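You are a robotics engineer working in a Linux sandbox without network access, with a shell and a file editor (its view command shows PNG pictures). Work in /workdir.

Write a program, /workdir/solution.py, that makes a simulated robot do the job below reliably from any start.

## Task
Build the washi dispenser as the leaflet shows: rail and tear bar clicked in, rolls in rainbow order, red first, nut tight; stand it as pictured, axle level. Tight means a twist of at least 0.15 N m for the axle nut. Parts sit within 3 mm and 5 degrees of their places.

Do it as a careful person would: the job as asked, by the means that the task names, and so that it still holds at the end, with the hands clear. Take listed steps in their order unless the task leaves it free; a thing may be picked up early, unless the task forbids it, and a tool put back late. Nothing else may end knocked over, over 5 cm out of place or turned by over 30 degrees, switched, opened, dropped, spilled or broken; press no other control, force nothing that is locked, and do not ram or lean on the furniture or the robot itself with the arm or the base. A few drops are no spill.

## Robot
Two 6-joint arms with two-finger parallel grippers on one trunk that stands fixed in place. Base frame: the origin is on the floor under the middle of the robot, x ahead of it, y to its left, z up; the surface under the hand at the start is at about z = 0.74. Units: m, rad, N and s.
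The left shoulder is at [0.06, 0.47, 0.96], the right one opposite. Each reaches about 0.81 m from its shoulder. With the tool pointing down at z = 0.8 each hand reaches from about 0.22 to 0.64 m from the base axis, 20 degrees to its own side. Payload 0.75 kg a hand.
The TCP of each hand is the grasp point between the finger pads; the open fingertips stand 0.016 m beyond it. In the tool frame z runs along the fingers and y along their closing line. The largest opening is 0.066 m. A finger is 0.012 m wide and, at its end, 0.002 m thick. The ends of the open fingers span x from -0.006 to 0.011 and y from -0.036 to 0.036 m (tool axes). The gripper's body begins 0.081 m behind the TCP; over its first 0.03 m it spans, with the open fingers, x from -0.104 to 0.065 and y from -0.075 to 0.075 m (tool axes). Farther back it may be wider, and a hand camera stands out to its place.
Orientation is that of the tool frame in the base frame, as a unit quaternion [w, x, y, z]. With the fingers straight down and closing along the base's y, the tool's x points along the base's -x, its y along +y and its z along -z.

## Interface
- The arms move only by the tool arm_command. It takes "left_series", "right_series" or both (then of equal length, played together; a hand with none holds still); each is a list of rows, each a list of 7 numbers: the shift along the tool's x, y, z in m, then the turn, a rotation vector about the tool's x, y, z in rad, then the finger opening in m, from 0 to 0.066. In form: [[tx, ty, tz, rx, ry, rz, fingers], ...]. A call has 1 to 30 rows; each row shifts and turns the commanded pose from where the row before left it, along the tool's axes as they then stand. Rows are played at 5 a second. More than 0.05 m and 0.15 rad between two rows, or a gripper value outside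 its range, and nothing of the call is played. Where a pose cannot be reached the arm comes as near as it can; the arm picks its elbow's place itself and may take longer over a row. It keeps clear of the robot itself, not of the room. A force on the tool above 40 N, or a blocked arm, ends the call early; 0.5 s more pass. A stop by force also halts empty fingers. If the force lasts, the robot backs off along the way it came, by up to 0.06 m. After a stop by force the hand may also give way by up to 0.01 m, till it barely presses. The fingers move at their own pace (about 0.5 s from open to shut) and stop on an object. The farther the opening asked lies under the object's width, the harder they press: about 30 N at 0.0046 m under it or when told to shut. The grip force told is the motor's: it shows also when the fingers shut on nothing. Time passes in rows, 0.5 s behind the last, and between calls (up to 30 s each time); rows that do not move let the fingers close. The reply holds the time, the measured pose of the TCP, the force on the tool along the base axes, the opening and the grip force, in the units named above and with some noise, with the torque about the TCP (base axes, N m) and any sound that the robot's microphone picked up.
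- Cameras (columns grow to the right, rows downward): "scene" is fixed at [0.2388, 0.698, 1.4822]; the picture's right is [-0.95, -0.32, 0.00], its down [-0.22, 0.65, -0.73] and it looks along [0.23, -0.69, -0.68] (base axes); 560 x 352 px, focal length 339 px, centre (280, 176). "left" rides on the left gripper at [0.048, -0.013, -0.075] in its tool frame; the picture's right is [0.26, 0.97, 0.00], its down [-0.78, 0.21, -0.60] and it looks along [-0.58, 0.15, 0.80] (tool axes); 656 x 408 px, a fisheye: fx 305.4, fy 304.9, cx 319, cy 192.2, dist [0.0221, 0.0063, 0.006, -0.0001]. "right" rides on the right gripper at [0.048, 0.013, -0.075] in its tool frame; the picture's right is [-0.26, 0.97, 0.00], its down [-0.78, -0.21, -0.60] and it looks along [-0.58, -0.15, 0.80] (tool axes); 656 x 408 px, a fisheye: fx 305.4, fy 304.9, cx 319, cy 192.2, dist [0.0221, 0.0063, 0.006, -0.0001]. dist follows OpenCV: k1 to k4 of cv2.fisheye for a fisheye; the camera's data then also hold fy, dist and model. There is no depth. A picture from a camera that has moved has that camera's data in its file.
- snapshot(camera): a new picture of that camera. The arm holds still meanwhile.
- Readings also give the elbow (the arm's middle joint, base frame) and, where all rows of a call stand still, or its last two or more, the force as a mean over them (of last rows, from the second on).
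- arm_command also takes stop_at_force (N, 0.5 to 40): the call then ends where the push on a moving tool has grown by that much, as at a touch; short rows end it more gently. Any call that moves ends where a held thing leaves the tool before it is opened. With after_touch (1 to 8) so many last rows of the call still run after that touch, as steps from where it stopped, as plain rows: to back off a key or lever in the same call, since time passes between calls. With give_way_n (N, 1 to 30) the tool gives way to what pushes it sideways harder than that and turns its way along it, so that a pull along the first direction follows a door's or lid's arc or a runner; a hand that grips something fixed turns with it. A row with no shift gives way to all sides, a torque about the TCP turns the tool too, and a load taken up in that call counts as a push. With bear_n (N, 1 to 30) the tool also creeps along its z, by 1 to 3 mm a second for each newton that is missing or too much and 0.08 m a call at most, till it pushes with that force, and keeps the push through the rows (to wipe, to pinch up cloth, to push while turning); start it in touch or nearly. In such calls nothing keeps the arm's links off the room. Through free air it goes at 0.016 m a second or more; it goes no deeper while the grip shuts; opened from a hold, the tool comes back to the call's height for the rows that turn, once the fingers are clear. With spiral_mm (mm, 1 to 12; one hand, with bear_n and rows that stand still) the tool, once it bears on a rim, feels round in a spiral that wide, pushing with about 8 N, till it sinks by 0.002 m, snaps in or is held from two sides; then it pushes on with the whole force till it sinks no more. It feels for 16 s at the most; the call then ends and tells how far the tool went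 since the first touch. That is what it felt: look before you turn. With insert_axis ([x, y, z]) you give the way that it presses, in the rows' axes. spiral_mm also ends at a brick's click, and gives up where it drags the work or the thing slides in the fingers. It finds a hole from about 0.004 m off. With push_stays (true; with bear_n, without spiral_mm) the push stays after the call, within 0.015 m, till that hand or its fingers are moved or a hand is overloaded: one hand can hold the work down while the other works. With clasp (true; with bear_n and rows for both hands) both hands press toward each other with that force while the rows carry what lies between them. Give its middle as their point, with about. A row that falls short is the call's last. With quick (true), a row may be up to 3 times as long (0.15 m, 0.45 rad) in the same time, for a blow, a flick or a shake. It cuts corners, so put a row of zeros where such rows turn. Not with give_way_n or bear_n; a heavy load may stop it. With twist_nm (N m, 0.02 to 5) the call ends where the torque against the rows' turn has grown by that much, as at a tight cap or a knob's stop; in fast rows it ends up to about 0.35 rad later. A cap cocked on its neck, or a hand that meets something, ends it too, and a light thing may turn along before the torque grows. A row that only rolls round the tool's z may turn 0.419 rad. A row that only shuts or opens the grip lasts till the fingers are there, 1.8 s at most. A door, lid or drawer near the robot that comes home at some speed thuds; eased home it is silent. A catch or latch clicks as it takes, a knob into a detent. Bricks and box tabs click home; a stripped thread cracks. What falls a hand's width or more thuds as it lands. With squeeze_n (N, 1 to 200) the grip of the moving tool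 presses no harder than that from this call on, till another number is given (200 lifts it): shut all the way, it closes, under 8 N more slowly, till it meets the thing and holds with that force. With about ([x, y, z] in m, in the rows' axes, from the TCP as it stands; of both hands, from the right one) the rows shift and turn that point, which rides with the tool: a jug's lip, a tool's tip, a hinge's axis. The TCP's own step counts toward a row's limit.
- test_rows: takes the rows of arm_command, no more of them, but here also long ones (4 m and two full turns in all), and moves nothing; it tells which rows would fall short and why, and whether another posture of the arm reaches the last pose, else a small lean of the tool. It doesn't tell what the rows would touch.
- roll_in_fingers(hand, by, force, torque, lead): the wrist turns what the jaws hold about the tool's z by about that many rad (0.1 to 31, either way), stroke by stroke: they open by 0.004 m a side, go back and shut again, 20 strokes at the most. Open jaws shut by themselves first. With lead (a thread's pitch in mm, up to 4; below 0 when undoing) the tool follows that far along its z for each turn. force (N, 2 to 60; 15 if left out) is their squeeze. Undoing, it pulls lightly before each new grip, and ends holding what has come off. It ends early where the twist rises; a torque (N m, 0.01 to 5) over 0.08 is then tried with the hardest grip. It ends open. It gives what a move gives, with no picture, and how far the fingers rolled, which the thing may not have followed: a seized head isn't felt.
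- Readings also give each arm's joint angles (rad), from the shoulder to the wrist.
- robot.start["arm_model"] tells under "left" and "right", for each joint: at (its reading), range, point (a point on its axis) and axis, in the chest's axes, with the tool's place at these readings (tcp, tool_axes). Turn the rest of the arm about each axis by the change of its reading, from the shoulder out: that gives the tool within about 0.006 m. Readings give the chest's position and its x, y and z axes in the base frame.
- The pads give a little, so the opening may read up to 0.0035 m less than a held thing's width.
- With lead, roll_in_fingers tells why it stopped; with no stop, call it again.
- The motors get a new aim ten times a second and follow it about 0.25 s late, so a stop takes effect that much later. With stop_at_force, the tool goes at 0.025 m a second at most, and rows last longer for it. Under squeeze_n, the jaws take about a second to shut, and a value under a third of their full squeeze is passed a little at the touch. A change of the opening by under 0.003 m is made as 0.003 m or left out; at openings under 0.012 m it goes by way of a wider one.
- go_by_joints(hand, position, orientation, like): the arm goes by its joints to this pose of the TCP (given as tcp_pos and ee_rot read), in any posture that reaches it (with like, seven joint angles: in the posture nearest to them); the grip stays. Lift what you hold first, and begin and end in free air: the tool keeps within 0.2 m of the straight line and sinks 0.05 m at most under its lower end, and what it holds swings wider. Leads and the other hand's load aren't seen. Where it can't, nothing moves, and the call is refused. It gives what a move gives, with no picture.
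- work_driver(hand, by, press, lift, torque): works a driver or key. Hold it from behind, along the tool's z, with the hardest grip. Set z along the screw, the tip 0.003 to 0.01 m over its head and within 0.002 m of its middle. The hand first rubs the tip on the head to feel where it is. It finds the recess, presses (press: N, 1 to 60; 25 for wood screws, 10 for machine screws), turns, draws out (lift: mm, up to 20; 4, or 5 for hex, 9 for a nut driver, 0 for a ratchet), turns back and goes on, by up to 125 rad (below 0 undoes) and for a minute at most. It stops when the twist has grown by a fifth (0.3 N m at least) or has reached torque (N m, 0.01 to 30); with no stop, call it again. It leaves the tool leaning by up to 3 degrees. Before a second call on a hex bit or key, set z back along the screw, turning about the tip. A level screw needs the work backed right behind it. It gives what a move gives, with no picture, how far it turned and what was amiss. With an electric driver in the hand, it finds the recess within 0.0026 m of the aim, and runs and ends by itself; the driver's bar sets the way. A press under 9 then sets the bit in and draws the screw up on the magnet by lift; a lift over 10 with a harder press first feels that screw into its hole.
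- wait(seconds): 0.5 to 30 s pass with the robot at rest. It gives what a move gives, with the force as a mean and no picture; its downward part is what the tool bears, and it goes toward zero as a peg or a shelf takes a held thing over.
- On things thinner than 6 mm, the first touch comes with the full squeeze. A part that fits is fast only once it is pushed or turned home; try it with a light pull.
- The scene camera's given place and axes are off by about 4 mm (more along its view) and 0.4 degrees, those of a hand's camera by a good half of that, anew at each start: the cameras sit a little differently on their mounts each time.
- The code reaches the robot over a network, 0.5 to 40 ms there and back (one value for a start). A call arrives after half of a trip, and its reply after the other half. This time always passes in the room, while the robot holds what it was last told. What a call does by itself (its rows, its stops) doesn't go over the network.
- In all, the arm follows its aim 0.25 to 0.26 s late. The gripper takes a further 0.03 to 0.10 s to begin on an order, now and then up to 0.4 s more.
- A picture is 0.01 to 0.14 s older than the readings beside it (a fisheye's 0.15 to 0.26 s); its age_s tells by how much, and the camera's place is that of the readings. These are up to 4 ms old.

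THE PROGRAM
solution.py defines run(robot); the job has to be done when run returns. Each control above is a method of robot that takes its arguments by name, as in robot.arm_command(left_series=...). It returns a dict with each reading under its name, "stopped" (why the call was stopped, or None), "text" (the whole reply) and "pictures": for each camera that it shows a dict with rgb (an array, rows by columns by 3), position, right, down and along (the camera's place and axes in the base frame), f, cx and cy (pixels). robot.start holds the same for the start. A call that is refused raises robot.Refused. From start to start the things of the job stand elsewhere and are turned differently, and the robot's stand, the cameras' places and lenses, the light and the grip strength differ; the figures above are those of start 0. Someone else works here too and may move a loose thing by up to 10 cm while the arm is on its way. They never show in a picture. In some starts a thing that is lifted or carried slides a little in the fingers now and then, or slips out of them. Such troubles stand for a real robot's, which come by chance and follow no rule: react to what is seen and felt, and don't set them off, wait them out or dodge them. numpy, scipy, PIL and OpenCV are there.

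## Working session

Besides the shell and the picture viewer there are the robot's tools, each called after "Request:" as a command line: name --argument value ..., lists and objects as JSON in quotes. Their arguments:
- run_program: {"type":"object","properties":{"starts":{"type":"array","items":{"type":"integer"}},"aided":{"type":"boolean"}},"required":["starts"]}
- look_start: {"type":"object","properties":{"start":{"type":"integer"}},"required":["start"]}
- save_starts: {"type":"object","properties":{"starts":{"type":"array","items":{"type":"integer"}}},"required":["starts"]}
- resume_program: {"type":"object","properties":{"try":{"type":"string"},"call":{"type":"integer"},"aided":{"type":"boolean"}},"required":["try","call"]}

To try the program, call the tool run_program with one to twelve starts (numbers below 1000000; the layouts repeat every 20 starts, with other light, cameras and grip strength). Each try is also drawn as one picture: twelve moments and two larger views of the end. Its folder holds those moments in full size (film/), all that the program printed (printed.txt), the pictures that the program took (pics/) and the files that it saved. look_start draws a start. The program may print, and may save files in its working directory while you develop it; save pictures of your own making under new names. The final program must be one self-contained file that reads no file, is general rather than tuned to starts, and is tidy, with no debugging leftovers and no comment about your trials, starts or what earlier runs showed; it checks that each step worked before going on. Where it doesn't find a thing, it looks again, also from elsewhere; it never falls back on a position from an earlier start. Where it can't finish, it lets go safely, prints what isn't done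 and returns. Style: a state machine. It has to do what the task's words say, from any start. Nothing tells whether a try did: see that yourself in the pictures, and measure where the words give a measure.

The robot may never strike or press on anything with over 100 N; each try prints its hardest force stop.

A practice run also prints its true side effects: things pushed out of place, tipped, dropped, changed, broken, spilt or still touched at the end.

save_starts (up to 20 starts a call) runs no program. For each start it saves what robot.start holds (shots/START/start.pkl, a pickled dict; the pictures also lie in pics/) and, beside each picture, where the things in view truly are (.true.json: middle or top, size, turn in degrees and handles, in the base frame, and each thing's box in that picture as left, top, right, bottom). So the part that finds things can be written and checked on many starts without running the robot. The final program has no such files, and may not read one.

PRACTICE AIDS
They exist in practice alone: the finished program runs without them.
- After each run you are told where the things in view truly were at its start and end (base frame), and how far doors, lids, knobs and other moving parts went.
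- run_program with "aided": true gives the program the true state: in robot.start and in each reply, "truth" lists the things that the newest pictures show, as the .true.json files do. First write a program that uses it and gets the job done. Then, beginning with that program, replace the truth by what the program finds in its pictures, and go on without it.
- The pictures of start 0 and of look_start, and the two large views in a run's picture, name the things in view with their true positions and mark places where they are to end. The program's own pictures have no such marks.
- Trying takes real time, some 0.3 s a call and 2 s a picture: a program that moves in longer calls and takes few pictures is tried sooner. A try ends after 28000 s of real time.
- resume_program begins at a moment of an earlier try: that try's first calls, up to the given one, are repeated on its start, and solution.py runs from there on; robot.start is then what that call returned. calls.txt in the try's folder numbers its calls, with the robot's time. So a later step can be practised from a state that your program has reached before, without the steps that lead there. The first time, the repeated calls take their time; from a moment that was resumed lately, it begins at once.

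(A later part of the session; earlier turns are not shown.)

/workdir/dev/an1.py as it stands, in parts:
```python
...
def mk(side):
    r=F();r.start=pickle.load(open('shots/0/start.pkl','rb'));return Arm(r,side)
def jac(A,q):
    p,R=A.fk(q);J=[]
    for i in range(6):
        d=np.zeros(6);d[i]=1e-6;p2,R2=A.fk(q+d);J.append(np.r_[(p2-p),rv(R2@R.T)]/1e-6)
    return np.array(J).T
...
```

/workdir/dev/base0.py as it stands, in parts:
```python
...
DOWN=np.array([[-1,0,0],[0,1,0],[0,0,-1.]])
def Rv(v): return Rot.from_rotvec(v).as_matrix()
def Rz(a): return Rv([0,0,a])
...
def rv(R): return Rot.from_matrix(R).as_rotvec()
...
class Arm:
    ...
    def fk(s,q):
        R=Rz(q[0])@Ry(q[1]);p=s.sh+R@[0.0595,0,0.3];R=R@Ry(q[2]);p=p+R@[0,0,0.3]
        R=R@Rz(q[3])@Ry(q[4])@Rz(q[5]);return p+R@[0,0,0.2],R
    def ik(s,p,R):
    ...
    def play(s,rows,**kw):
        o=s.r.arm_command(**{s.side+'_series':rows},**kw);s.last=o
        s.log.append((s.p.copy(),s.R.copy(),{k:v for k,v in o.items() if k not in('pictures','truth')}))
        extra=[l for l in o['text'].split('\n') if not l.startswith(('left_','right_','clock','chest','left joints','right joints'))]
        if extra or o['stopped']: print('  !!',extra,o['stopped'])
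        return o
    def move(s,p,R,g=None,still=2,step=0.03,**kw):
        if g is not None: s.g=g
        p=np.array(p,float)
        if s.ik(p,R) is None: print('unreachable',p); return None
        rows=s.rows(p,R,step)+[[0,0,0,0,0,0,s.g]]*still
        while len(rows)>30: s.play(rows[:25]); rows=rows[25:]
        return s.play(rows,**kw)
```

View /workdir/view/a.png

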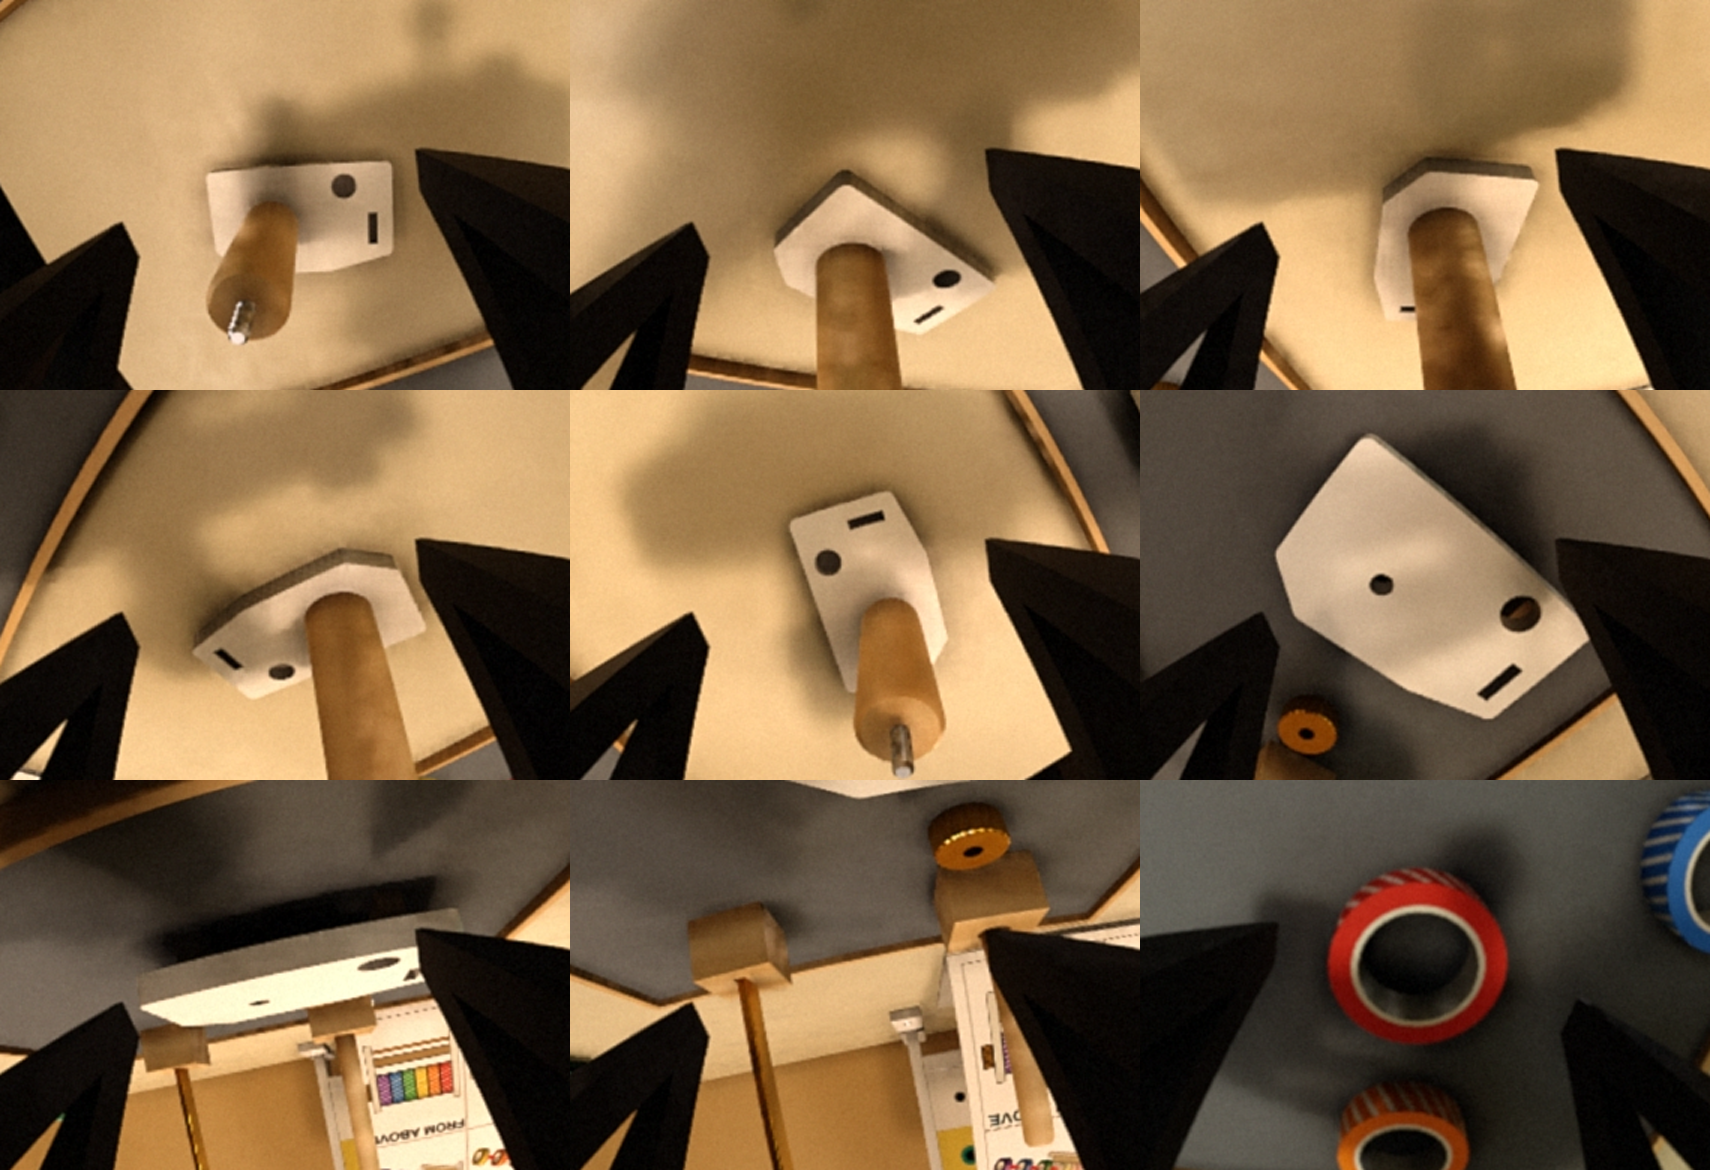

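```bash
cd /workdir; cat > dev/vis0.py <<'E'
import sys;sys.path.insert(0,'dev')
from base0 import *
import cv2
from scipy.ndimage import map_coordinates
from scipy.optimize import least_squares
class View:
    def __init__(s,pic):
        s.rgb=pic['rgb'];s.img=cv2.GaussianBlur(pic['rgb'].astype(np.float32),(0,0),0.7)
        R=np.array([pic['right'],pic['down'],pic['along']]).T;u,_,vt=np.linalg.svd(R);s.R0=u@vt;s.t0=np.array(pic['position'])
        s.R=s.R0.copy();s.t=s.t0.copy()
        s.f=np.array([pic['f'],pic.get('fy',pic['f'])]);s.c=np.array([pic['cx'],pic['cy']]);s.k=pic.get('dist')
    def proj(s,P,R=None,t=None):
        R=s.R if R is None else R;t=s.t if t is None else t
        X=(P-t)@R
        if s.k is None: return X[...,:2]/X[...,2:]*s.f+s.c
        r=np.hypot(X[...,0],X[...,1])+1e-12;th=np.arctan2(r,X[...,2]);t2=th*th;k=s.k
        d=th*(1+t2*(k[0]+t2*(k[1]+t2*(k[2]+t2*k[3]))))
        return X[...,:2]*(d/r)[...,None]*s.f+s.c
    def ray(s,uv):
        m=(np.array(uv,float)-s.c)/s.f;d=np.linalg.norm(m,axis=-1)+1e-12;th=d.copy();k=s.k
        for i in range(10):
            t2=th*th;th=d/(1+t2*(k[0]+t2*(k[1]+t2*(k[2]+t2*k[3]))))
        return np.concatenate([m*(np.sin(th)/d)[...,None],np.cos(th)[...,None]],-1)@s.R.T
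    def onz(s,uv,z):
        r=s.ray(uv);return s.t+r*((z-s.t[2])/r[...,2])[...,None]
    def samp(s,uv):
        return np.stack([map_coordinates(s.img[...,c],[uv[...,1],uv[...,0]],order=1,mode='nearest') for c in range(3)],-1)
    def search(s,P,N,w,rng,ok=None):
        """w: (n,3) channel weights, positive = inside brighter"""
        uv=s.proj(P);t=s.proj(P+1e-4*N)-uv;t/=np.linalg.norm(t,axis=1,keepdims=True);n=np.c_[-t[:,1],t[:,0]]
        o=np.arange(-rng-1,rng+1.01,0.5)
        g=uv[:,None]+o[None,:,None]*n[:,None]
        pr=sum(s.samp(g+k*t[:,None]) for k in(-1,0,1))/3
        f=(pr*w[:,None]).sum(-1);d=f[:,:-2]-f[:,2:];oo=o[1:-1]
        sc=d*np.exp(-0.5*(oo/rng*1.2)**2);sc[:,0]=sc[:,-1]=-1
        sc[:,1:-1][(d[:,1:-1]<d[:,:-2])|(d[:,1:-1]<d[:,2:])]=-1
        i=np.clip(sc.argmax(1),1,len(oo)-2);a=np.arange(len(P))
        y0,y1,y2=d[a,i-1],d[a,i],d[a,i+1];off=oo[i]+0.5*np.clip(0.5*(y0-y2)/(y0-2*y1+y2-1e-9),-1,1)
        good=(sc[a,i]>4)&(uv[:,0]>4)&(uv[:,1]>4)&(uv[:,0]<s.img.shape[1]-4)&(uv[:,1]<s.img.shape[0]-4)
        if hasattr(s,'mask'): good&=~s.mask[np.clip(uv[:,1],0,407).astype(int),np.clip(uv[:,0],0,655).astype(int)]
        return uv+off[:,None]*n,n,good
def poly(V,z,n=10,m=0.1):
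    V=np.array(V,float);P=[];T=[]
    for a,b in zip(V,np.roll(V,-1,0)):
        u=np.linspace(m,1-m,n)[:,None];P.append(np.c_[a+u*(b-a),np.full(n,z)]);T.append(np.tile([*(b-a)/np.linalg.norm(b-a),0],(n,1)))
    return np.vstack(P),np.vstack(T)
def rect(cx,cy,w,h): return [[cx-w/2,cy-h/2],[cx+w/2,cy-h/2],[cx+w/2,cy+h/2],[cx-w/2,cy+h/2]]
def circ(cx,cy,r,z,n=24):
    a=np.arange(n)*2*np.pi/n;return np.c_[cx+r*np.cos(a),cy+r*np.sin(a),np.full(n,z)],np.c_[-np.sin(a),np.cos(a),0*a]
def fmask(pics):
    m=np.median([p['pic']['rgb'].max(-1) for p in pics],0)
    m=np.percentile([p['pic']['rgb'][...,0] for p in pics],80,axis=0)
    return cv2.dilate((m<70).astype(np.uint8),np.ones((11,11)))>0
def draw(v,pts,name,s=2,box=None):
    im=cv2.resize(v.rgb,None,fx=s,fy=s,interpolation=cv2.INTER_CUBIC)
    for P,c in pts:
        for u in P:
            if np.all(abs(u)<2000): cv2.circle(im,(int((u[0]+.5)*s),int((u[1]+.5)*s)),1,c,-1)
    if box: im=im[box[1]*s:box[3]*s,box[0]*s:box[2]*s]
    if name: cv2.imwrite(f'view/{name}.png',im[...,::-1])
    return im
E
cat > dev/an2.py <<'E'
from vis0 import *
D=pickle.load(open('runs/005_start1/pics.pkl','rb'));T=D['T'];P=D['pics']
ims=[]
for i in (11,17,25,45):
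    v=View(P[i]['pic']);pts=[]
    for n,z in(('dispenser parts tray',0.751),('tape tray',0.751),('end plate',0.767),('dispenser axle',0.749)):
        t=T[n];X,_=poly(rect(0,0,*t['size'][:2]),z,30,0);X=X@Rz(np.radians(t['yaw'])).T+[*t['centre'][:2],0]
        pts.append((v.proj(X),(0,255,0)))
    ims.append(draw(v,pts,None,1))
cv2.imwrite('view/a.png',np.vstack([np.hstack(ims[:2]),np.hstack(ims[2:])])[...,::-1])
E
python3 dev/an2.py
```

```text
(no output)
```

View /workdir/view/a.png

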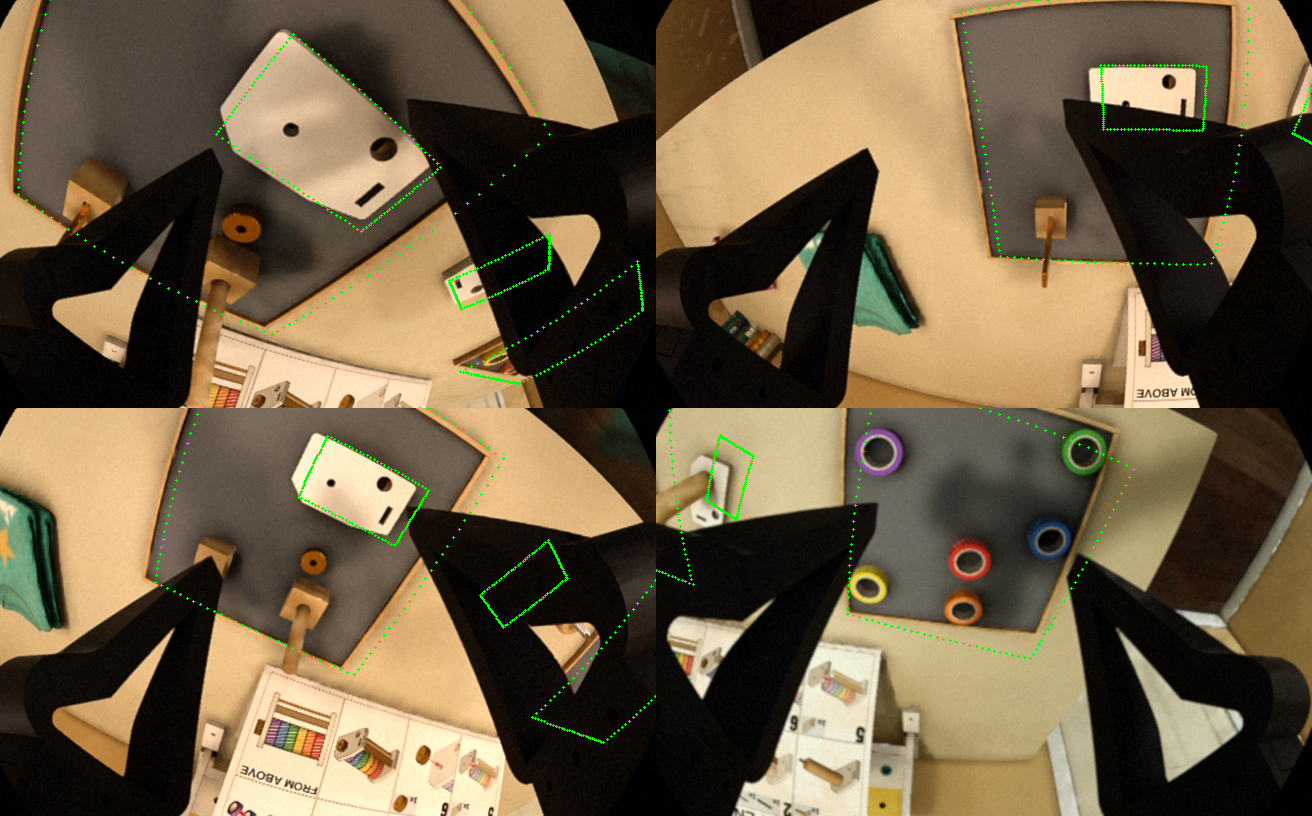

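```bash
cd /workdir; cat > dev/an3.py <<'E'
from vis0 import *
from an1 import mk,jac
import itertools
V=np.array([(-62,-30),(30,-30),(30,12),(14,26),(-30,26),(-62,16)])/1000
def model(T,side,rim=0.004):
    out=[]
    def add(PT,t,w,off=(0,0,0)):
        R=Rz(np.radians(t['yaw']));out.append(((PT[0]+off)@R.T+[*t['centre'][:2],0],PT[1]@R.T,np.tile(w,(len(PT[0]),1))))
    for n in ('dispenser parts tray',) if side=='right' else('tape tray',):
        add(poly(rect(0,0,.26-2*rim,.28-2*rim),0.751,40,0.02),T[n],[-1,0,0.3])
    if side=='right': add(poly(V,0.7665,8),T['end plate'],[.3,.3,.3],(0.016,0.002,0))
    return [np.vstack(x) for x in zip(*out)]
def coarse(v,P,N,w,piv):
    sm=cv2.GaussianBlur(np.minimum(v.img,140),(0,0),1.5);best=[]
    for r in itertools.product(np.radians(np.arange(-9,9.1,1.0)),repeat=2):
      for rz in np.radians([-4,-2,0,2,4]):
        dR=Rv([*r,rz]);R=dR@v.R0;t=piv+dR@(v.t0-piv)
        uv=v.proj(P,R,t);tt=v.proj(P+1e-4*N,R,t)-uv;tt/=np.linalg.norm(tt,axis=1,keepdims=True);n=np.c_[-tt[:,1],tt[:,0]]
        ok=(uv[:,0]>6)&(uv[:,1]>6)&(uv[:,0]<649)&(uv[:,1]<401);ok[ok]&=~v.mask[uv[ok,1].astype(int),uv[ok,0].astype(int)]
        a=(uv-4*n)[ok].astype(int);b=(uv+4*n)[ok].astype(int)
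        best.append((np.clip(((sm[a[:,1],a[:,0]]-sm[b[:,1],b[:,0]])*w[ok]).sum(1),-30,30).sum(),R,t))
    _,v.R,v.t=max(best,key=lambda b:b[0])
def fit(v,P,N,w):
    for rng in (14,10,6,3,2,2):
        m,n,g=v.search(P,N,w,rng)
        def res(x):
            R=Rv(x[3:])@v.R;t=v.t+x[:3]
            return np.r_[((v.proj(P[g],R,t)-m[g])*n[g]).sum(1),(t-v.t0)/0.02*rng/6]
        r=least_squares(res,np.zeros(6),loss='cauchy',f_scale=rng/5);v.R=Rv(r.x[3:])@v.R;v.t=v.t+r.x[:3]
    return np.median(abs(r.fun)),(abs(r.fun)<0.7).sum(),r.jac.T@r.jac
if __name__=='__main__':
  for s in (1,13,7):
    D=pickle.load(open(f'runs/005_start{s}/pics.pkl','rb'));T=D['T'];Ps=D['pics'];out=[]
    for side in('right','left'):
        A=mk(side);mask=fmask([p for p in Ps if p['side']==side]);P,N,w=model(T,side)
        for i,p in enumerate(Ps):
            if p['side']!=side or p['tag'] not in('tray','end'): continue
            v=View(p['pic']);v.mask=mask;tcp,Rt=A.fk(p['q'])
            coarse(v,P[::2],N[::2],w[::2],v.t0+0.04*Rt[:,2]);e,n,H=fit(v,P,N,w)
            dR=v.R@v.R0.T;dp=v.t+dR@(tcp-v.t0)-tcp
            sd=np.sqrt(np.diag(np.linalg.inv(H)))*.5
            if s==1: print(s,side,i,'%.2f'%e,n,np.round(p['q'],2),'dp',np.round(dp*1000,1),'rw',np.round(np.degrees(rv(dR)),1),'rt',np.round(np.degrees(Rt.T@rv(dR)),1),'%.1f'%(sd[:3].max()*1000))
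            out.append(dict(side=side,i=i,e=e,n=n,H=H,q=p['q'],qc=p['qc'],R=v.R,t=v.t,R0=v.R0,t0=v.t0,sd=sd))
    pickle.dump(out,open(f'dev/poses{s}.pkl','wb'))
E
cd /workdir; time python3 dev/an3.py
```

```text
1 right 9 0.06 86 [ 0.49  0.37  1.92  0.    0.84 -2.21] dp [-4.3  0.   0. ] rw [ 1.6 -0.4  0.2] rt [ 1.6 -0.3 -0.2] 0.4
1 right 10 0.21 78 [ 0.48  0.36  1.98  0.01  0.81 -1.34] dp [-4.5  2.4 -0.9] rw [ 1.9 -0.6 -0. ] rt [ 1.1 -1.7  0. ] 0.2
1 right 11 0.27 91 [ 0.5   0.32  2.04  0.    0.79 -0.4 ] dp [-2.   4.3 -1.7] rw [ 1.6 -0.9  0.3] rt [-0.3 -1.8 -0.3] 0.2
1 right 12 0.11 101 [0.55 0.32 2.04 0.   0.79 0.55] dp [ 1.5  4.  -0.6] rw [ 1.4 -0.5  0.2] rt [-1.4 -0.5 -0.2] 0.2
1 right 13 0.09 106 [0.58 0.34 1.98 0.   0.81 1.47] dp [ 1.7  1.2 -1.5] rw [ 1.1 -0.6  0.5] rt [-1.1  0.5 -0.5] 0.3
1 right 14 0.10 100 [0.57 0.38 1.91 0.   0.84 2.36] dp [ 0.  -1.  -0.9] rw [ 1.1 -0.6  0.5] rt [-0.3  1.2 -0.5] 0.2
1 right 17 0.09 111 [ 0.42  0.13  1.8  -0.18  1.52  0.46] dp [-0.1  3.3 -3. ] rw [2.2 0.  0.8] rt [-2.  -0.2 -1.2] 0.8
1 right 18 0.14 150 [0.41 0.27 1.46 0.13 1.64 0.4 ] dp [ 0.3  4.8 -0.3] rw [ 2.2 -0.8  0.8] rt [-1.9 -0.7 -1.3] 1.0
1 right 19 0.11 156 [ 0.69  0.16  1.68 -0.12  1.6   0.7 ] dp [-0.9  4.9 -2.7] rw [2.1 0.3 0.9] rt [-1.9  0.  -1.3] 0.8
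1 right 20 0.11 77 [ 0.46  0.26  1.71 -0.14  1.19  0.52] dp [-0.6  2.5 -0.1] rw [ 1.8 -0.7  1. ] rt [-1.9 -0.7 -0.8] 1.0
1 right 21 0.09 133 [0.46 0.09 2.02 0.13 1.07 0.41] dp [1.6 4.4 0.2] rw [ 1.7 -0.7  0.3] rt [-1.7 -0.7 -0.5] 0.4
1 right 22 0.14 107 [0.43 0.37 1.48 0.15 1.34 0.39] dp [0.6 3.3 1.5] rw [ 2.  -1.   0.7] rt [-2.  -0.9 -1. ] 1.0
1 right 23 0.10 121 [ 0.47 -0.04  2.04 -0.04  1.04 -0.35] dp [-1.9  5.2  0.3] rw [ 1.7 -0.4  0.4] rt [-0.8 -1.6 -0.2] 0.6
1 right 24 0.06 77 [ 0.29  0.1   1.69  0.02  1.24 -0.09] dp [2.4 2.3 1. ] rw [ 1.9 -0.6  0.9] rt [-1.6 -1.3 -0.8] 2.9
1 right 25 0.10 121 [ 0.54  0.21  1.72 -0.1   1.35 -0.06] dp [-1.1  5.3 -1.1] rw [ 2.  -0.1  0.8] rt [-1.5 -1.3 -0.9] 0.7
1 right 26 0.10 113 [ 0.3  -0.01  1.89  0.18  0.95  0.81] dp [2.  0.6 3.4] rw [ 1.1 -1.5  0.5] rt [-1.8 -0.5 -0.5] 1.2
1 right 27 0.15 96 [ 0.66  0.1   1.96 -0.35  0.98  0.85] dp [-2.5  2.9 -0.5] rw [ 1.6 -0.1  1. ] rt [-1.8 -0.2 -0.5] 0.8
1 right 28 0.12 145 [ 0.53  0.1   1.95 -0.05  1.25  0.38] dp [-0.2  4.6 -1.4] rw [ 2.  -0.2  0.6] rt [-1.8 -0.6 -0.8] 0.5
1 right 29 0.09 141 [0.26 0.11 1.68 0.15 1.58 0.56] dp [ 0.7  3.1 -0.6] rw [ 2.1 -1.3  0.7] rt [-2.1 -0.5 -1.4] 1.1
1 right 30 0.16 159 [0.28 0.19 1.57 0.16 1.65 0.03] dp [-0.3  5.1 -0.1] rw [ 2.1 -1.   0.6] rt [-1.6 -1.4 -1.3] 1.1
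1 right 31 0.12 95 [ 0.25  0.35  1.48  0.07  1.48 -1.24] dp [-3.1  2.9  0.9] rw [ 2.2 -0.8  0.7] rt [ 0.5 -2.1 -1.1] 1.0
1 right 32 0.15 111 [ 0.55  0.36  1.39 -0.12  1.63  0.36] dp [-1.8  4.  -1.6] rw [ 2.2 -0.3  1. ] rt [-1.9 -0.9 -1.2] 0.8
1 right 33 0.08 103 [ 0.27  0.1   1.72  0.35  1.53 -1.21] dp [-3.5  5.3  3. ] rw [ 2.  -1.3  0.3] rt [ 0.8 -1.9 -1.1] 1.0
1 right 34 0.16 120 [ 0.53  0.18  1.55 -0.09  1.28  1.  ] dp [-0.3  2.7  1.6] rw [ 1.6 -0.7  1.2] rt [-1.9  0.1 -1. ] 1.2
1 right 35 0.13 143 [ 0.32  0.16  1.6   0.06  1.62 -0.8 ] dp [-4.   5.4  0.5] rw [ 2.2 -0.8  0.7] rt [-0.2 -2.1 -1.2] 1.3
1 right 36 0.05 96 [ 0.3  -0.08  2.    0.06  0.92  0.98] dp [ 2.1 -0.7  2.8] rw [ 1.3 -1.1  0.7] rt [-1.8  0.1 -0.5] 1.7
1 right 37 0.12 85 [ 0.08  0.06  1.91  0.24  0.92 -1.06] dp [-0.3  1.8  2.1] rw [ 1.1 -1.4  0.4] rt [ 0.4 -1.7 -0.4] 0.9
1 right 38 0.05 66 [ 0.47  0.21  1.7  -0.21  1.16  0.52] dp [ 2.7  3.3 -0.3] rw [1.6 0.  0.9] rt [-1.7 -0.1 -0.6] 2.1
1 right 39 0.21 110 [ 0.24  0.04  2.    0.07  1.12 -1.12] dp [-4.7  3.8 -0.8] rw [ 1.8 -1.4  0.4] rt [ 0.9 -2.  -0.6] 0.9
1 right 40 0.14 112 [ 0.19  0.04  1.89  0.22  1.26 -1.03] dp [-4.   4.   0.5] rw [ 1.8 -1.9  0.6] rt [ 0.9 -2.3 -1.1] 0.8
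1 left 41 0.10 104 [-0.62  0.24  1.5  -0.08  1.61 -0.61] dp [ 8.4  4.7 -1.5] rw [ 4.5 -1.4 -5.2] rt [-5.5 -1.6  4. ] 1.9
1 left 42 0.06 79 [-0.38  0.26  1.95 -0.39  1.03 -0.17] dp [ 1.7  2.8 -5.8] rw [ 3.5 -0.8 -7.3] rt [-4.8  1.2  6.5] 0.8
1 left 43 0.12 76 [-0.74  0.31  1.7   0.13  0.9  -0.8 ] dp [ 7.1 -0.7 -1. ] rw [ 5.2 -2.1 -6. ] rt [-3.6 -1.6  7.2] 1.7
1 left 44 0.06 65 [-0.82  0.13  1.85  0.36  1.23 -0.95] dp [11.2 -0.9  5.4] rw [ 5.5 -1.7 -5.5] rt [-4.3 -3.2  6. ] 2.6
1 left 45 0.08 105 [-0.75  0.06  1.79 -0.02  1.27 -0.74] dp [ 8.6  3.  -2. ] rw [ 4.8 -2.1 -5.7] rt [-4.9 -1.9  5.7] 1.1
1 left 46 0.09 95 [-0.54  0.37  1.29 -0.23  1.6  -0.54] dp [ 5.2  2.6 -4.6] rw [ 4.3 -1.7 -5. ] rt [-5.4 -1.1  4.1] 1.6
1 left 47 0.10 98 [-0.4  -0.    2.08 -0.05  0.85  0.94] dp [ 3.4 -2.4 -2.1] rw [ 5.  -0.6 -6.6] rt [-0.7  3.6  7.4] 1.1
1 left 48 0.08 111 [-0.46  0.32  1.46  0.15  1.6   0.84] dp [ 7.5 -0.1  1.8] rw [ 4.4  0.3 -5.1] rt [-2.1  4.8  4.3] 1.3
1 left 49 0.07 94 [-0.66  0.14  2.06  0.28  0.88  0.44] dp [ 7.8 -2.4  0.1] rw [ 4.8 -0.7 -6.6] rt [-2.5  2.9  7.2] 0.6
1 left 50 0.08 81 [-0.52  0.12  1.7  -0.18  1.26 -0.31] dp [ 5.5  1.7 -4.2] rw [ 4.9 -1.5 -5.7] rt [-5.1  0.3  5.7] 1.8
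1 left 51 0.11 65 [-0.37  0.47  1.66 -0.38  1.1   0.27] dp [ 0.7 -0.6 -6.7] rw [ 3.6 -0.9 -7.1] rt [-3.9  3.1  6.3] 1.1
1 left 52 0.07 83 [-0.7   0.22  1.73  0.21  1.13  0.75] dp [ 6.3 -3.5 -0. ] rw [ 4.9 -1.3 -5.5] rt [-2.   3.9  6. ] 2.4
1 left 53 0.06 82 [-0.58  0.52  1.24 -0.09  1.51  0.02] dp [ 6.2  0.4 -3.4] rw [ 4.6 -1.2 -5.4] rt [-5.1  2.   4.6] 1.4
1 left 54 0.06 92 [-0.6   0.03  2.12 -0.24  0.82 -0.83] dp [ 3.6  3.1 -5.1] rw [ 4.5 -1.7 -7. ] rt [-3.8 -1.4  7.4] 0.9
1 left 55 0.09 99 [-0.56  0.3   1.7   0.36  1.11  0.58] dp [ 8.7 -3.4  3.1] rw [ 5.3 -0.3 -5.7] rt [-2.8  3.3  6.4] 0.9
1 left 56 0.07 65 [-0.64  0.38  1.76  0.15  0.83 -1.35] dp [10.5 -6.3  0.1] rw [ 6.8  0.1 -5.2] rt [-4.6 -3.1  6.4] 1.0
1 left 57 0.07 85 [-0.51  0.42  1.57 -0.09  1.31  0.33] dp [ 4.8  1.  -2.9] rw [ 4.  -0.8 -6.3] rt [-4.   3.1  5.5] 0.9
1 left 58 0.08 93 [-0.57  0.28  1.66 -0.17  1.44 -1.1 ] dp [ 5.2  8.7 -2.5] rw [ 3.6 -1.  -6.2] rt [-3.9 -3.7  4.8] 1.7
1 left 59 0.07 76 [-0.67  0.42  1.22  0.1   1.68 -1.04] dp [6.7 2.5 2. ] rw [ 5.  -1.3 -4.5] rt [-4.2 -3.8  3.8] 3.4
1 left 60 0.08 103 [-0.55 -0.13  1.98 -0.01  1.17  0.22] dp [ 6.8  1.2 -1. ] rw [ 5.1 -1.4 -5.7] rt [-3.9  2.5  6.3] 1.2
real	0m40.684s
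user	0m40.623s
sys	0m0.200s
```

```bash
cd /workdir; cat > dev/an4.py <<'E'
from vis0 import *
from an1 import mk,jac
def lever(A,q):
    # horizontal levers of hand mass on each joint
    p,R=A.fk(q);J=jac(A,q);c=-0.11*R[:,2]
    return -(J[:3]+np.cross(J[3:].T,c).T)[2]
for s in (1,13,7):
    O=pickle.load(open(f'dev/poses{s}.pkl','rb'))
    for side in('right','left'):
        A=mk(side);L=[o for o in O if o['side']==side and o['n']>60 and o['e']<0.3]
        if len(L)<8: continue
        for k,o in enumerate(L):
            p,R=A.fk(o['q']);o['Rc']=R.T@o['R0'];o['tc']=R.T@(o['t0']-p);o['W']=np.linalg.cholesky(o['H']).T/np.sqrt(o['n']);o['lev']=lever(A,o['q'])
            o['dq']=np.sign(o['q']-L[k-1]['q'])
        def err(x,o,mode):
            q=o['q']+x[:6]
            if 'sag' in mode: q=q+x[15:21]*o['lev']
            if 'bl' in mode: q=q+x[21:27]*o['dq']
            if 'gain' in mode: q=q+x[27:33]*(o['q']-L[3]['q'])
            if 'gs' in mode: q=q+x[33:39]*np.tanh(o['lev']/0.005)
            p,R=A.fk(q);Rc=R@Rv(x[9:12])@o['Rc'];t=p+R@(o['tc']+x[6:9])
            W=Rz(x[14]);c=np.array([0.42,-0.27*A.sg,0]);t=W@(t-c)+c+[x[12],x[13],0];Rc=W@Rc
            if 'tilt' in mode: W=Rv([x[39],x[40],0]);t=W@(t-A.sh)+A.sh+[0,0,x[41]];Rc=W@Rc
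            return np.r_[t-o['t'],rv(Rc@o['R'].T)]
        sig=np.r_[[0.05]*6,[0.003]*3,[0.005]*3,0.0004,0.0004,0.005,[0.1]*6,[0.01]*6,[0.02]*6,[0.01]*6,0.02,0.02,0.005]
        for mode in ('','sag','bl','gain','gs','tilt','sag bl gs','sag bl gain gs tilt'):
            r=least_squares(lambda x:np.r_[np.concatenate([o['W']@err(x,o,mode) for o in L])/0.3,x/sig],np.zeros(42),x_scale=sig,loss='soft_l1')
            E=np.array([err(r.x,o,mode) for o in L]);px=np.median([np.linalg.norm(o['W']@e) for o,e in zip(L,E)])
            print(s,side,len(L),'%-20s'%mode,'px %.2f'%px,'mm',np.round(np.median(abs(E[:,:3]),0)*1000,1),'deg',np.round(np.degrees(np.median(abs(E[:,3:]),0)),2))
            if mode in('','sag bl gain gs tilt'): x=r.x;print('     off',np.round(np.degrees(x[:6]),1),'cam',np.round(x[6:9]*1000,1),np.round(np.degrees(x[9:12]),2),*(['sag',np.round(x[15:21],3),'bl',np.round(np.degrees(x[21:27]),2),'\n     gain',np.round(x[27:33],3),'gs',np.round(np.degrees(x[33:39]),2),x[39:]] if mode else []))
E
time python3 dev/an4.py
```

```text
1 right 30                      px 0.33 mm [0.8 0.6 0.7] deg [0.09 0.14 0.07]
     off [-0.6 -0.2  0.1  1.4 -1.  -1.8] cam [-2.1  2.2  1.7] [-0.04 -0.2  -0.03]
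1 right 30 sag                  px 0.27 mm [0.8 0.6 0.4] deg [0.11 0.12 0.07]
1 right 30 bl                   px 0.29 mm [0.8 0.5 0.6] deg [0.09 0.16 0.07]
1 right 30 gain                 px 0.28 mm [0.9 0.7 0.4] deg [0.12 0.15 0.11]
1 right 30 gs                   px 0.33 mm [0.8 0.6 0.7] deg [0.1  0.15 0.07]
1 right 30 tilt                 px 0.33 mm [0.8 0.4 0.6] deg [0.15 0.16 0.07]
1 right 30 sag bl gs            px 0.29 mm [0.9 0.6 0.4] deg [0.12 0.11 0.08]
1 right 30 sag bl gain gs tilt  px 0.25 mm [1.  0.7 0.4] deg [0.1  0.16 0.09]
     off [-0.3 -1.   0.8  1.4 -0.9 -1.8] cam [-2.3  2.   0.7] [-0.08 -0.15 -0.03] sag [ 0.    -0.022  0.006 -0.018 -0.002 -0.   ] bl [ 0.01 -0.01 -0.01  0.   -0.01 -0.05] 
     gain [ 0.009  0.018  0.004 -0.001  0.003  0.   ] gs [ 0.   -0.04  0.03 -0.02  0.02  0.  ] [-0.0025  0.0068 -0.0034]
1 left 20                      px 0.40 mm [0.7 2.3 0.5] deg [0.38 0.08 0.06]
     off [-1.5  0.4 -0.6  4.5  1.6  2.9] cam [-4.   0.3  2.3] [-0.11 -0.18  0.02]
1 left 20 sag                  px 0.43 mm [0.5 2.2 0.4] deg [0.4  0.1  0.07]
1 left 20 bl                   px 0.45 mm [0.7 2.1 0.5] deg [0.36 0.11 0.11]
1 left 20 gain                 px 0.39 mm [0.5 2.3 0.3] deg [0.39 0.08 0.1 ]
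1 left 20 gs                   px 0.41 mm [1.3 2.7 0.6] deg [0.44 0.21 0.09]
1 left 20 tilt                 px 0.36 mm [1.5 1.4 0.4] deg [0.23 0.26 0.07]
1 left 20 sag bl gs            px 0.38 mm [0.6 1.9 0.4] deg [0.32 0.1  0.12]
1 left 20 sag bl gain gs tilt  px 0.26 mm [0.6 0.3 0.3] deg [0.09 0.1  0.05]
     off [-1.4  1.2 -1.   4.6  1.7  3. ] cam [-3.2  0.7  2.1] [-0.03 -0.31  0.02] sag [ 0.    -0.007 -0.024 -0.045 -0.021  0.   ] bl [-0.03 -0.06 -0.02 -0.   -0.02  0.01] 
     gain [-0.008 -0.001  0.006  0.008  0.006 -0.001] gs [ 0.    0.04 -0.04  0.13  0.06 -0.  ] [0.0112 0.0052 0.0041]
13 right 30                      px 0.30 mm [0.5 1.2 0.6] deg [0.24 0.09 0.04]
     off [-1.2 -0.1 -0.1  2.7 -2.4 -0.3] cam [-1.4  3.1  1.1] [-0.11 -0.43 -0.02]
13 right 30 sag                  px 0.31 mm [0.4 0.6 0.5] deg [0.11 0.08 0.05]
13 right 30 bl                   px 0.27 mm [0.4 0.9 0.5] deg [0.2  0.06 0.06]
13 right 30 gain                 px 0.28 mm [0.6 0.6 0.4] deg [0.1  0.14 0.11]
13 right 30 gs                   px 0.33 mm [0.4 0.7 0.6] deg [0.17 0.05 0.05]
13 right 30 tilt                 px 0.32 mm [0.4 0.7 0.5] deg [0.11 0.09 0.05]
13 right 30 sag bl gs            px 0.31 mm [0.5 0.6 0.4] deg [0.13 0.09 0.06]
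13 right 30 sag bl gain gs tilt  px 0.21 mm [0.8 0.7 0.3] deg [0.12 0.16 0.09]
     off [-0.2 -1.9  1.9  2.7 -2.3 -0.3] cam [-1.9  2.8  0.6] [-0.18 -0.34 -0.02] sag [-0.    -0.01  -0.006  0.016  0.028  0.   ] bl [ 0.    0.01  0.01  0.    0.02 -0.04] 
     gain [0.021 0.029 0.006 0.002 0.005 0.   ] gs [ 0.   -0.06  0.06  0.02  0.01 -0.  ] [-0.0055  0.0032 -0.0048]
13 left 20                      px 0.37 mm [1.4 0.8 0.3] deg [0.14 0.26 0.06]
     off [ 0.2  0.1 -0.7 -0.   2.6 -2. ] cam [1.8 1.8 0.9] [ 0.02  0.07 -0.03]
13 left 20 sag                  px 0.30 mm [1.2 1.1 0.3] deg [0.16 0.25 0.07]
13 left 20 bl                   px 0.33 mm [1.6 0.9 0.3] deg [0.12 0.3  0.08]
13 left 20 gain                 px 0.23 mm [1.  0.9 0.2] deg [0.14 0.2  0.09]
13 left 20 gs                   px 0.37 mm [1.7 0.9 0.5] deg [0.14 0.34 0.06]
13 left 20 tilt                 px 0.34 mm [1.3 2.  0.5] deg [0.37 0.26 0.06]
13 left 20 sag bl gs            px 0.28 mm [1.3 1.1 0.3] deg [0.17 0.25 0.06]
13 left 20 sag bl gain gs tilt  px 0.17 mm [0.6 0.7 0.2] deg [0.12 0.09 0.06]
     off [ 0.5  0.9 -1.6  0.1  2.7 -1.8] cam [ 2.4  1.7 -0.1] [-0.07 -0.04 -0.03] sag [ 0.     0.003  0.003  0.01  -0.001 -0.   ] bl [-0.03 -0.   -0.   -0.01  0.02 -0.04] 
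     gain [-0.006 -0.005  0.008  0.005  0.003 -0.002] gs [ 0.    0.03 -0.06 -0.   -0.01  0.  ] [-0.0019  0.0057  0.0023]
7 right 30                      px 0.38 mm [1.4 0.6 0.6] deg [0.13 0.25 0.07]
     off [-0.3  0.2 -0.7  1.  -3.6 -3.7] cam [-0.6  1.  -0.8] [ 0.3  -0.49 -0.03]
7 right 30 sag                  px 0.33 mm [1.4 0.7 0.4] deg [0.14 0.24 0.06]
7 right 30 bl                   px 0.37 mm [1.4 0.6 0.5] deg [0.1  0.24 0.08]
7 right 30 gain                 px 0.44 mm [1.4 0.6 0.4] deg [0.18 0.26 0.21]
7 right 30 gs                   px 0.38 mm [1.4 0.7 0.5] deg [0.14 0.24 0.07]
7 right 30 tilt                 px 0.35 mm [1.4 1.  0.4] deg [0.2  0.28 0.06]
7 right 30 sag bl gs            px 0.31 mm [1.4 0.7 0.3] deg [0.12 0.22 0.08]
7 right 30 sag bl gain gs tilt  px 0.41 mm [1.6 1.1 0.4] deg [0.19 0.3  0.2 ]
     off [ 1.1 -3.1  1.9  1.1 -3.1 -3.6] cam [-0.9  0.7  0.3] [ 0.2  -0.49 -0.03] sag [ 0.    -0.039  0.008  0.004 -0.    -0.   ] bl [-0.01  0.03 -0.01  0.   -0.01 -0.02] 
     gain [ 0.033  0.042  0.001 -0.005 -0.002  0.001] gs [-0.   -0.09  0.06  0.04 -0.02  0.  ] [-0.0106  0.0113 -0.0092]
7 left 20                      px 0.30 mm [1.  0.9 0.4] deg [0.17 0.2  0.07]
     off [-0.2  0.4 -1.   1.4  2.3 -2.3] cam [-0.7  0.2 -4.2] [-0.02 -0.05 -0.02]
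7 left 20 sag                  px 0.28 mm [1.  0.9 0.2] deg [0.15 0.25 0.08]
7 left 20 bl                   px 0.35 mm [1.2 0.9 0.4] deg [0.13 0.25 0.08]
7 left 20 gain                 px 0.27 mm [1.1 0.8 0.3] deg [0.13 0.25 0.07]
7 left 20 gs                   px 0.32 mm [1.7 1.  0.6] deg [0.17 0.34 0.07]
7 left 20 tilt                 px 0.31 mm [1.4 1.3 0.5] deg [0.23 0.23 0.08]
7 left 20 sag bl gs            px 0.24 mm [1.  0.8 0.3] deg [0.15 0.21 0.08]
7 left 20 sag bl gain gs tilt  px 0.20 mm [0.8 0.9 0.3] deg [0.15 0.15 0.05]
     off [-0.   1.3 -1.4  1.4  2.2 -2.2] cam [-0.4  0.2 -2.1] [-0.07 -0.14 -0.02] sag [-0.     0.009 -0.007 -0.001 -0.006 -0.   ] bl [ 0.02 -0.02 -0.03  0.   -0.02  0.02] 
     gain [-0.002 -0.009  0.006  0.     0.001  0.   ] gs [ 0.    0.05 -0.05  0.01  0.01 -0.  ] [-0.0007 -0.0002  0.0052]
real	1m36.470s
user	2m50.241s
sys	0m0.093s
```

```bash
cd /workdir
cat dev/base0.py > solution.py; cat >> solution.py <<'E'
def run(robot):
    A=Arm(robot,'right');L=Arm(robot,'left')
    L.move([0.3,0.35,1.0],DOWN)
    def rep(tag):
        o=A.last;print('%-10s'%tag,o['clock'],'err',np.round((np.array(o['right_tcp_pos'])-A.p)*1000,1),'dq',np.round((A.q()-A.ik(A.p,A.R))*1000),'F',o['right_force'],o['right_wrist_torque'])
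    R=Rz(0.8)@DOWN;p=np.array([0.36,-0.05,0.92])
    def still(n): A.play([[0,0,0,0,0,0,A.g]]*n)
    A.move(p,R,still=0);rep('arrive')
    for i in range(5): still(1);rep('still1')
    for i in range(3): still(10);rep('still10')
    for i in range(3): A.last=robot.wait(seconds=2);rep('wait')
    A.move(p+[0,0,0.05],R,still=0);rep('up')
    for i in range(5): A.last=robot.wait(seconds=0.5);rep('wait')
    A.move(p,R,still=0,step=0.004);rep('slowdown')
    for i in range(3): still(3);rep('still3')
    for ax in range(3):
        for sg in (1,-1):
            for i in range(6):
                d=np.zeros(3);d[ax]=sg*0.001;A.move(A.p+d,R,still=1);rep('step%d %d'%(ax,sg))
E
```

```text
(no output)
```

Request:
run_program --starts '[13]'

```text
start 13: the program ran to its end; ended at 70 s after 59 calls; force stops 0; side effects: none; picture: runs/006_start13/film.png
truly, at the start (base frame, m): dispenser axle middle [0.342, -0.051, 0.8], turned -35.0 degrees; red striped washi roll middle [0.529, 0.199, 0.753], turned -175.0 degrees; orange striped washi roll middle [0.315, 0.161, 0.753], turned 168.0 degrees; yellow striped washi roll middle [0.531, 0.119, 0.753], turned -53.0 degrees; green striped washi roll middle [0.34, 0.265, 0.753], turned 59.0 degrees; blue striped washi roll middle [0.434, 0.316, 0.753], turned -22.0 degrees; purple striped washi roll middle [0.394, 0.152, 0.753], turned 155.0 degrees; end plate middle [0.389, -0.232, 0.762], turned -91.0 degrees; tear bar middle [0.507, -0.32, 0.8], turned -91.0 degrees; foot rail middle [0.51, -0.221, 0.8], turned -91.0 degrees; axle nut middle [0.498, -0.283, 0.751], turned -132.0 degrees; tape tray middle [0.433, 0.223, 0.745], turned -96.0 degrees; dispenser parts tray middle [0.438, -0.269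, 0.755], turned -91.0 degrees
truly, at the end (base frame, m): dispenser axle middle [0.342, -0.051, 0.8], turned -35.0 degrees; red striped washi roll middle [0.529, 0.199, 0.753], turned -175.0 degrees; orange striped washi roll middle [0.315, 0.161, 0.753], turned 168.0 degrees; yellow striped washi roll middle [0.531, 0.119, 0.753], turned -53.0 degrees; green striped washi roll middle [0.34, 0.265, 0.753], turned 59.0 degrees; blue striped washi roll middle [0.434, 0.316, 0.753], turned -22.0 degrees; purple striped washi roll middle [0.394, 0.152, 0.753], turned 155.0 degrees; end plate middle [0.389, -0.232, 0.762], turned -91.0 degrees; tear bar middle [0.507, -0.32, 0.8], turned -91.0 degrees; foot rail middle [0.51, -0.221, 0.8], turned -91.0 degrees; axle nut middle [0.498, -0.283, 0.751], turned -132.0 degrees; dispenser parts tray middle [0.438, -0.269, 0.755], turned -91.0 degrees; tape tray middle [0.433, 0.223, 0.745], turned -96.0 degrees; dispenser leaflet middle [0.729, -0.081, 0.873], turned -89.0 degrees
1 1    49.5 err [ 2.  -1.  -1.5] dq [-4.  8. -8. -3.  8. -3.] F [-2.0, -3.2, -0.2] [0.06, -0.02, 0.1]
step1 1    50.4 err [ 1.8 -2.1 -1.4] dq [-5.  5. -3. -3.  5. -4.] F [-2.8, -4.4, -1.2] [0.07, -0.03, 0.06]
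step1 1    51.4 err [ 1.7 -3.1 -1.1] dq [-6.  2.  1. -3.  7. -5.] F [-5.9, -7.4, -1.2] [0.06, -0.04, 0.06]
step1 1    52.3 err [ 2.3 -2.6  0.2] dq [-5.  1. -4. -3.  7. -4.] F [-5.2, -7.9, -1.9] [0.04, -0.03, 0.05]
step1 1    53.2 err [ 2.1 -3.2 -0.1] dq [-6.  0.  2. -3.  7. -5.] F [-5.6, -8.4, -1.7] [0.02, -0.03, 0.07]
step1 -1   54.2 err [ 2.  -2.2  0. ] dq [-5.  3. -5. -3.  9. -4.] F [-4.7, -8.5, -2.5] [0.05, -0.05, 0.06]
step1 -1   55.1 err [ 2.  -1.1  0. ] dq [ -4.   7. -11.  -3.  12.  -3.] F [-0.8, -0.6, -0.4] [-0.06, 0.07, 0.05]
step1 -1   56.1 err [ 2.3  0.  -0.2] dq [ -3.  10. -17.  -3.  14.  -2.] F [0.0, 0.6, 1.5] [-0.08, 0.06, -0.04]
step1 -1   57.0 err [ 2.5  1.3 -0.6] dq [ -2.  13. -22.  -3.  12.  -1.] F [3.4, 4.6, 2.0] [-0.05, 0.06, 0.04]
step1 -1   57.9 err [ 1.8  1.5 -2.6] dq [ -1.  17. -19.  -3.  10.   0.] F [4.0, 5.7, 1.0] [-0.09, 0.05, 0.0]
step1 -1   58.9 err [ 1.   1.6 -4.6] dq [  0.  20. -17.  -3.  10.   1.] F [4.1, 5.7, 0.2] [-0.04, -0.01, -0.02]
step2 1    59.8 err [ 1.   1.5 -5.6] dq [  0.  21. -15.  -3.   7.   1.] F [4.4, 6.8, -0.1] [-0.01, -0.02, -0.07]
step2 1    60.8 err [ 0.8  1.1 -6.6] dq [  0.  19. -13.  -3.   5.   1.] F [4.3, 6.0, -0.2] [0.06, -0.05, -0.02]
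step2 1    61.7 err [ 0.6  0.9 -7.5] dq [  0.  20. -11.  -3.   4.   1.] F [4.8, 6.5, -1.0] [0.07, -0.05, 0.0]
step2 1    62.6 err [-0.1  0.  -8.2] dq [ 0. 21. -8. -3.  6.  1.] F [1.5, 1.7, -0.8] [0.05, 0.0, 0.04]
step2 1    63.6 err [-0.4 -0.5 -8.9] dq [ 0. 21. -6. -3.  7.  1.] F [0.9, 1.1, -1.4] [0.0, 0.0, -0.02]
step2 1    64.5 err [-0.6 -0.9 -9.8] dq [ 0. 22. -4. -3.  7.  1.] F [1.4, 3.5, -1.8] [0.06, -0.01, -0.02]
step2 -1   65.5 err [-0.5 -0.8 -8.5] dq [ 0. 21. -6. -3. 10.  1.] F [0.7, 1.9, -2.7] [0.04, -0.03, -0.05]
step2 -1   66.4 err [-0.5 -0.8 -7.3] dq [  0.  21. -10.  -3.  13.   1.] F [1.0, 1.1, -2.2] [-0.05, 0.02, -0.04]
step2 -1   67.3 err [ 0.2  0.2 -6.1] dq [  0.  19. -11.  -3.   9.   1.] F [3.2, 4.1, 0.1] [-0.03, 0.03, -0.04]
step2 -1   68.3 err [ 0.6  0.7 -5.1] dq [  0.  18. -13.  -3.   9.   1.] F [5.2, 6.0, 0.4] [-0.09, 0.05, -0.05]
step2 -1   69.2 err [ 0.6  0.6 -4.2] dq [  0.  18. -15.  -3.  10.   1.] F [2.6, 4.4, 0.1] [-0.06, 0.01, -0.02]
step2 -1   70.2 err [ 0.8  0.9 -3.2] dq [  0.  17. -17.  -3.  11.   1.] F [2.4, 5.1, 0.9] [-0.07, 0.05, 0.04]
```

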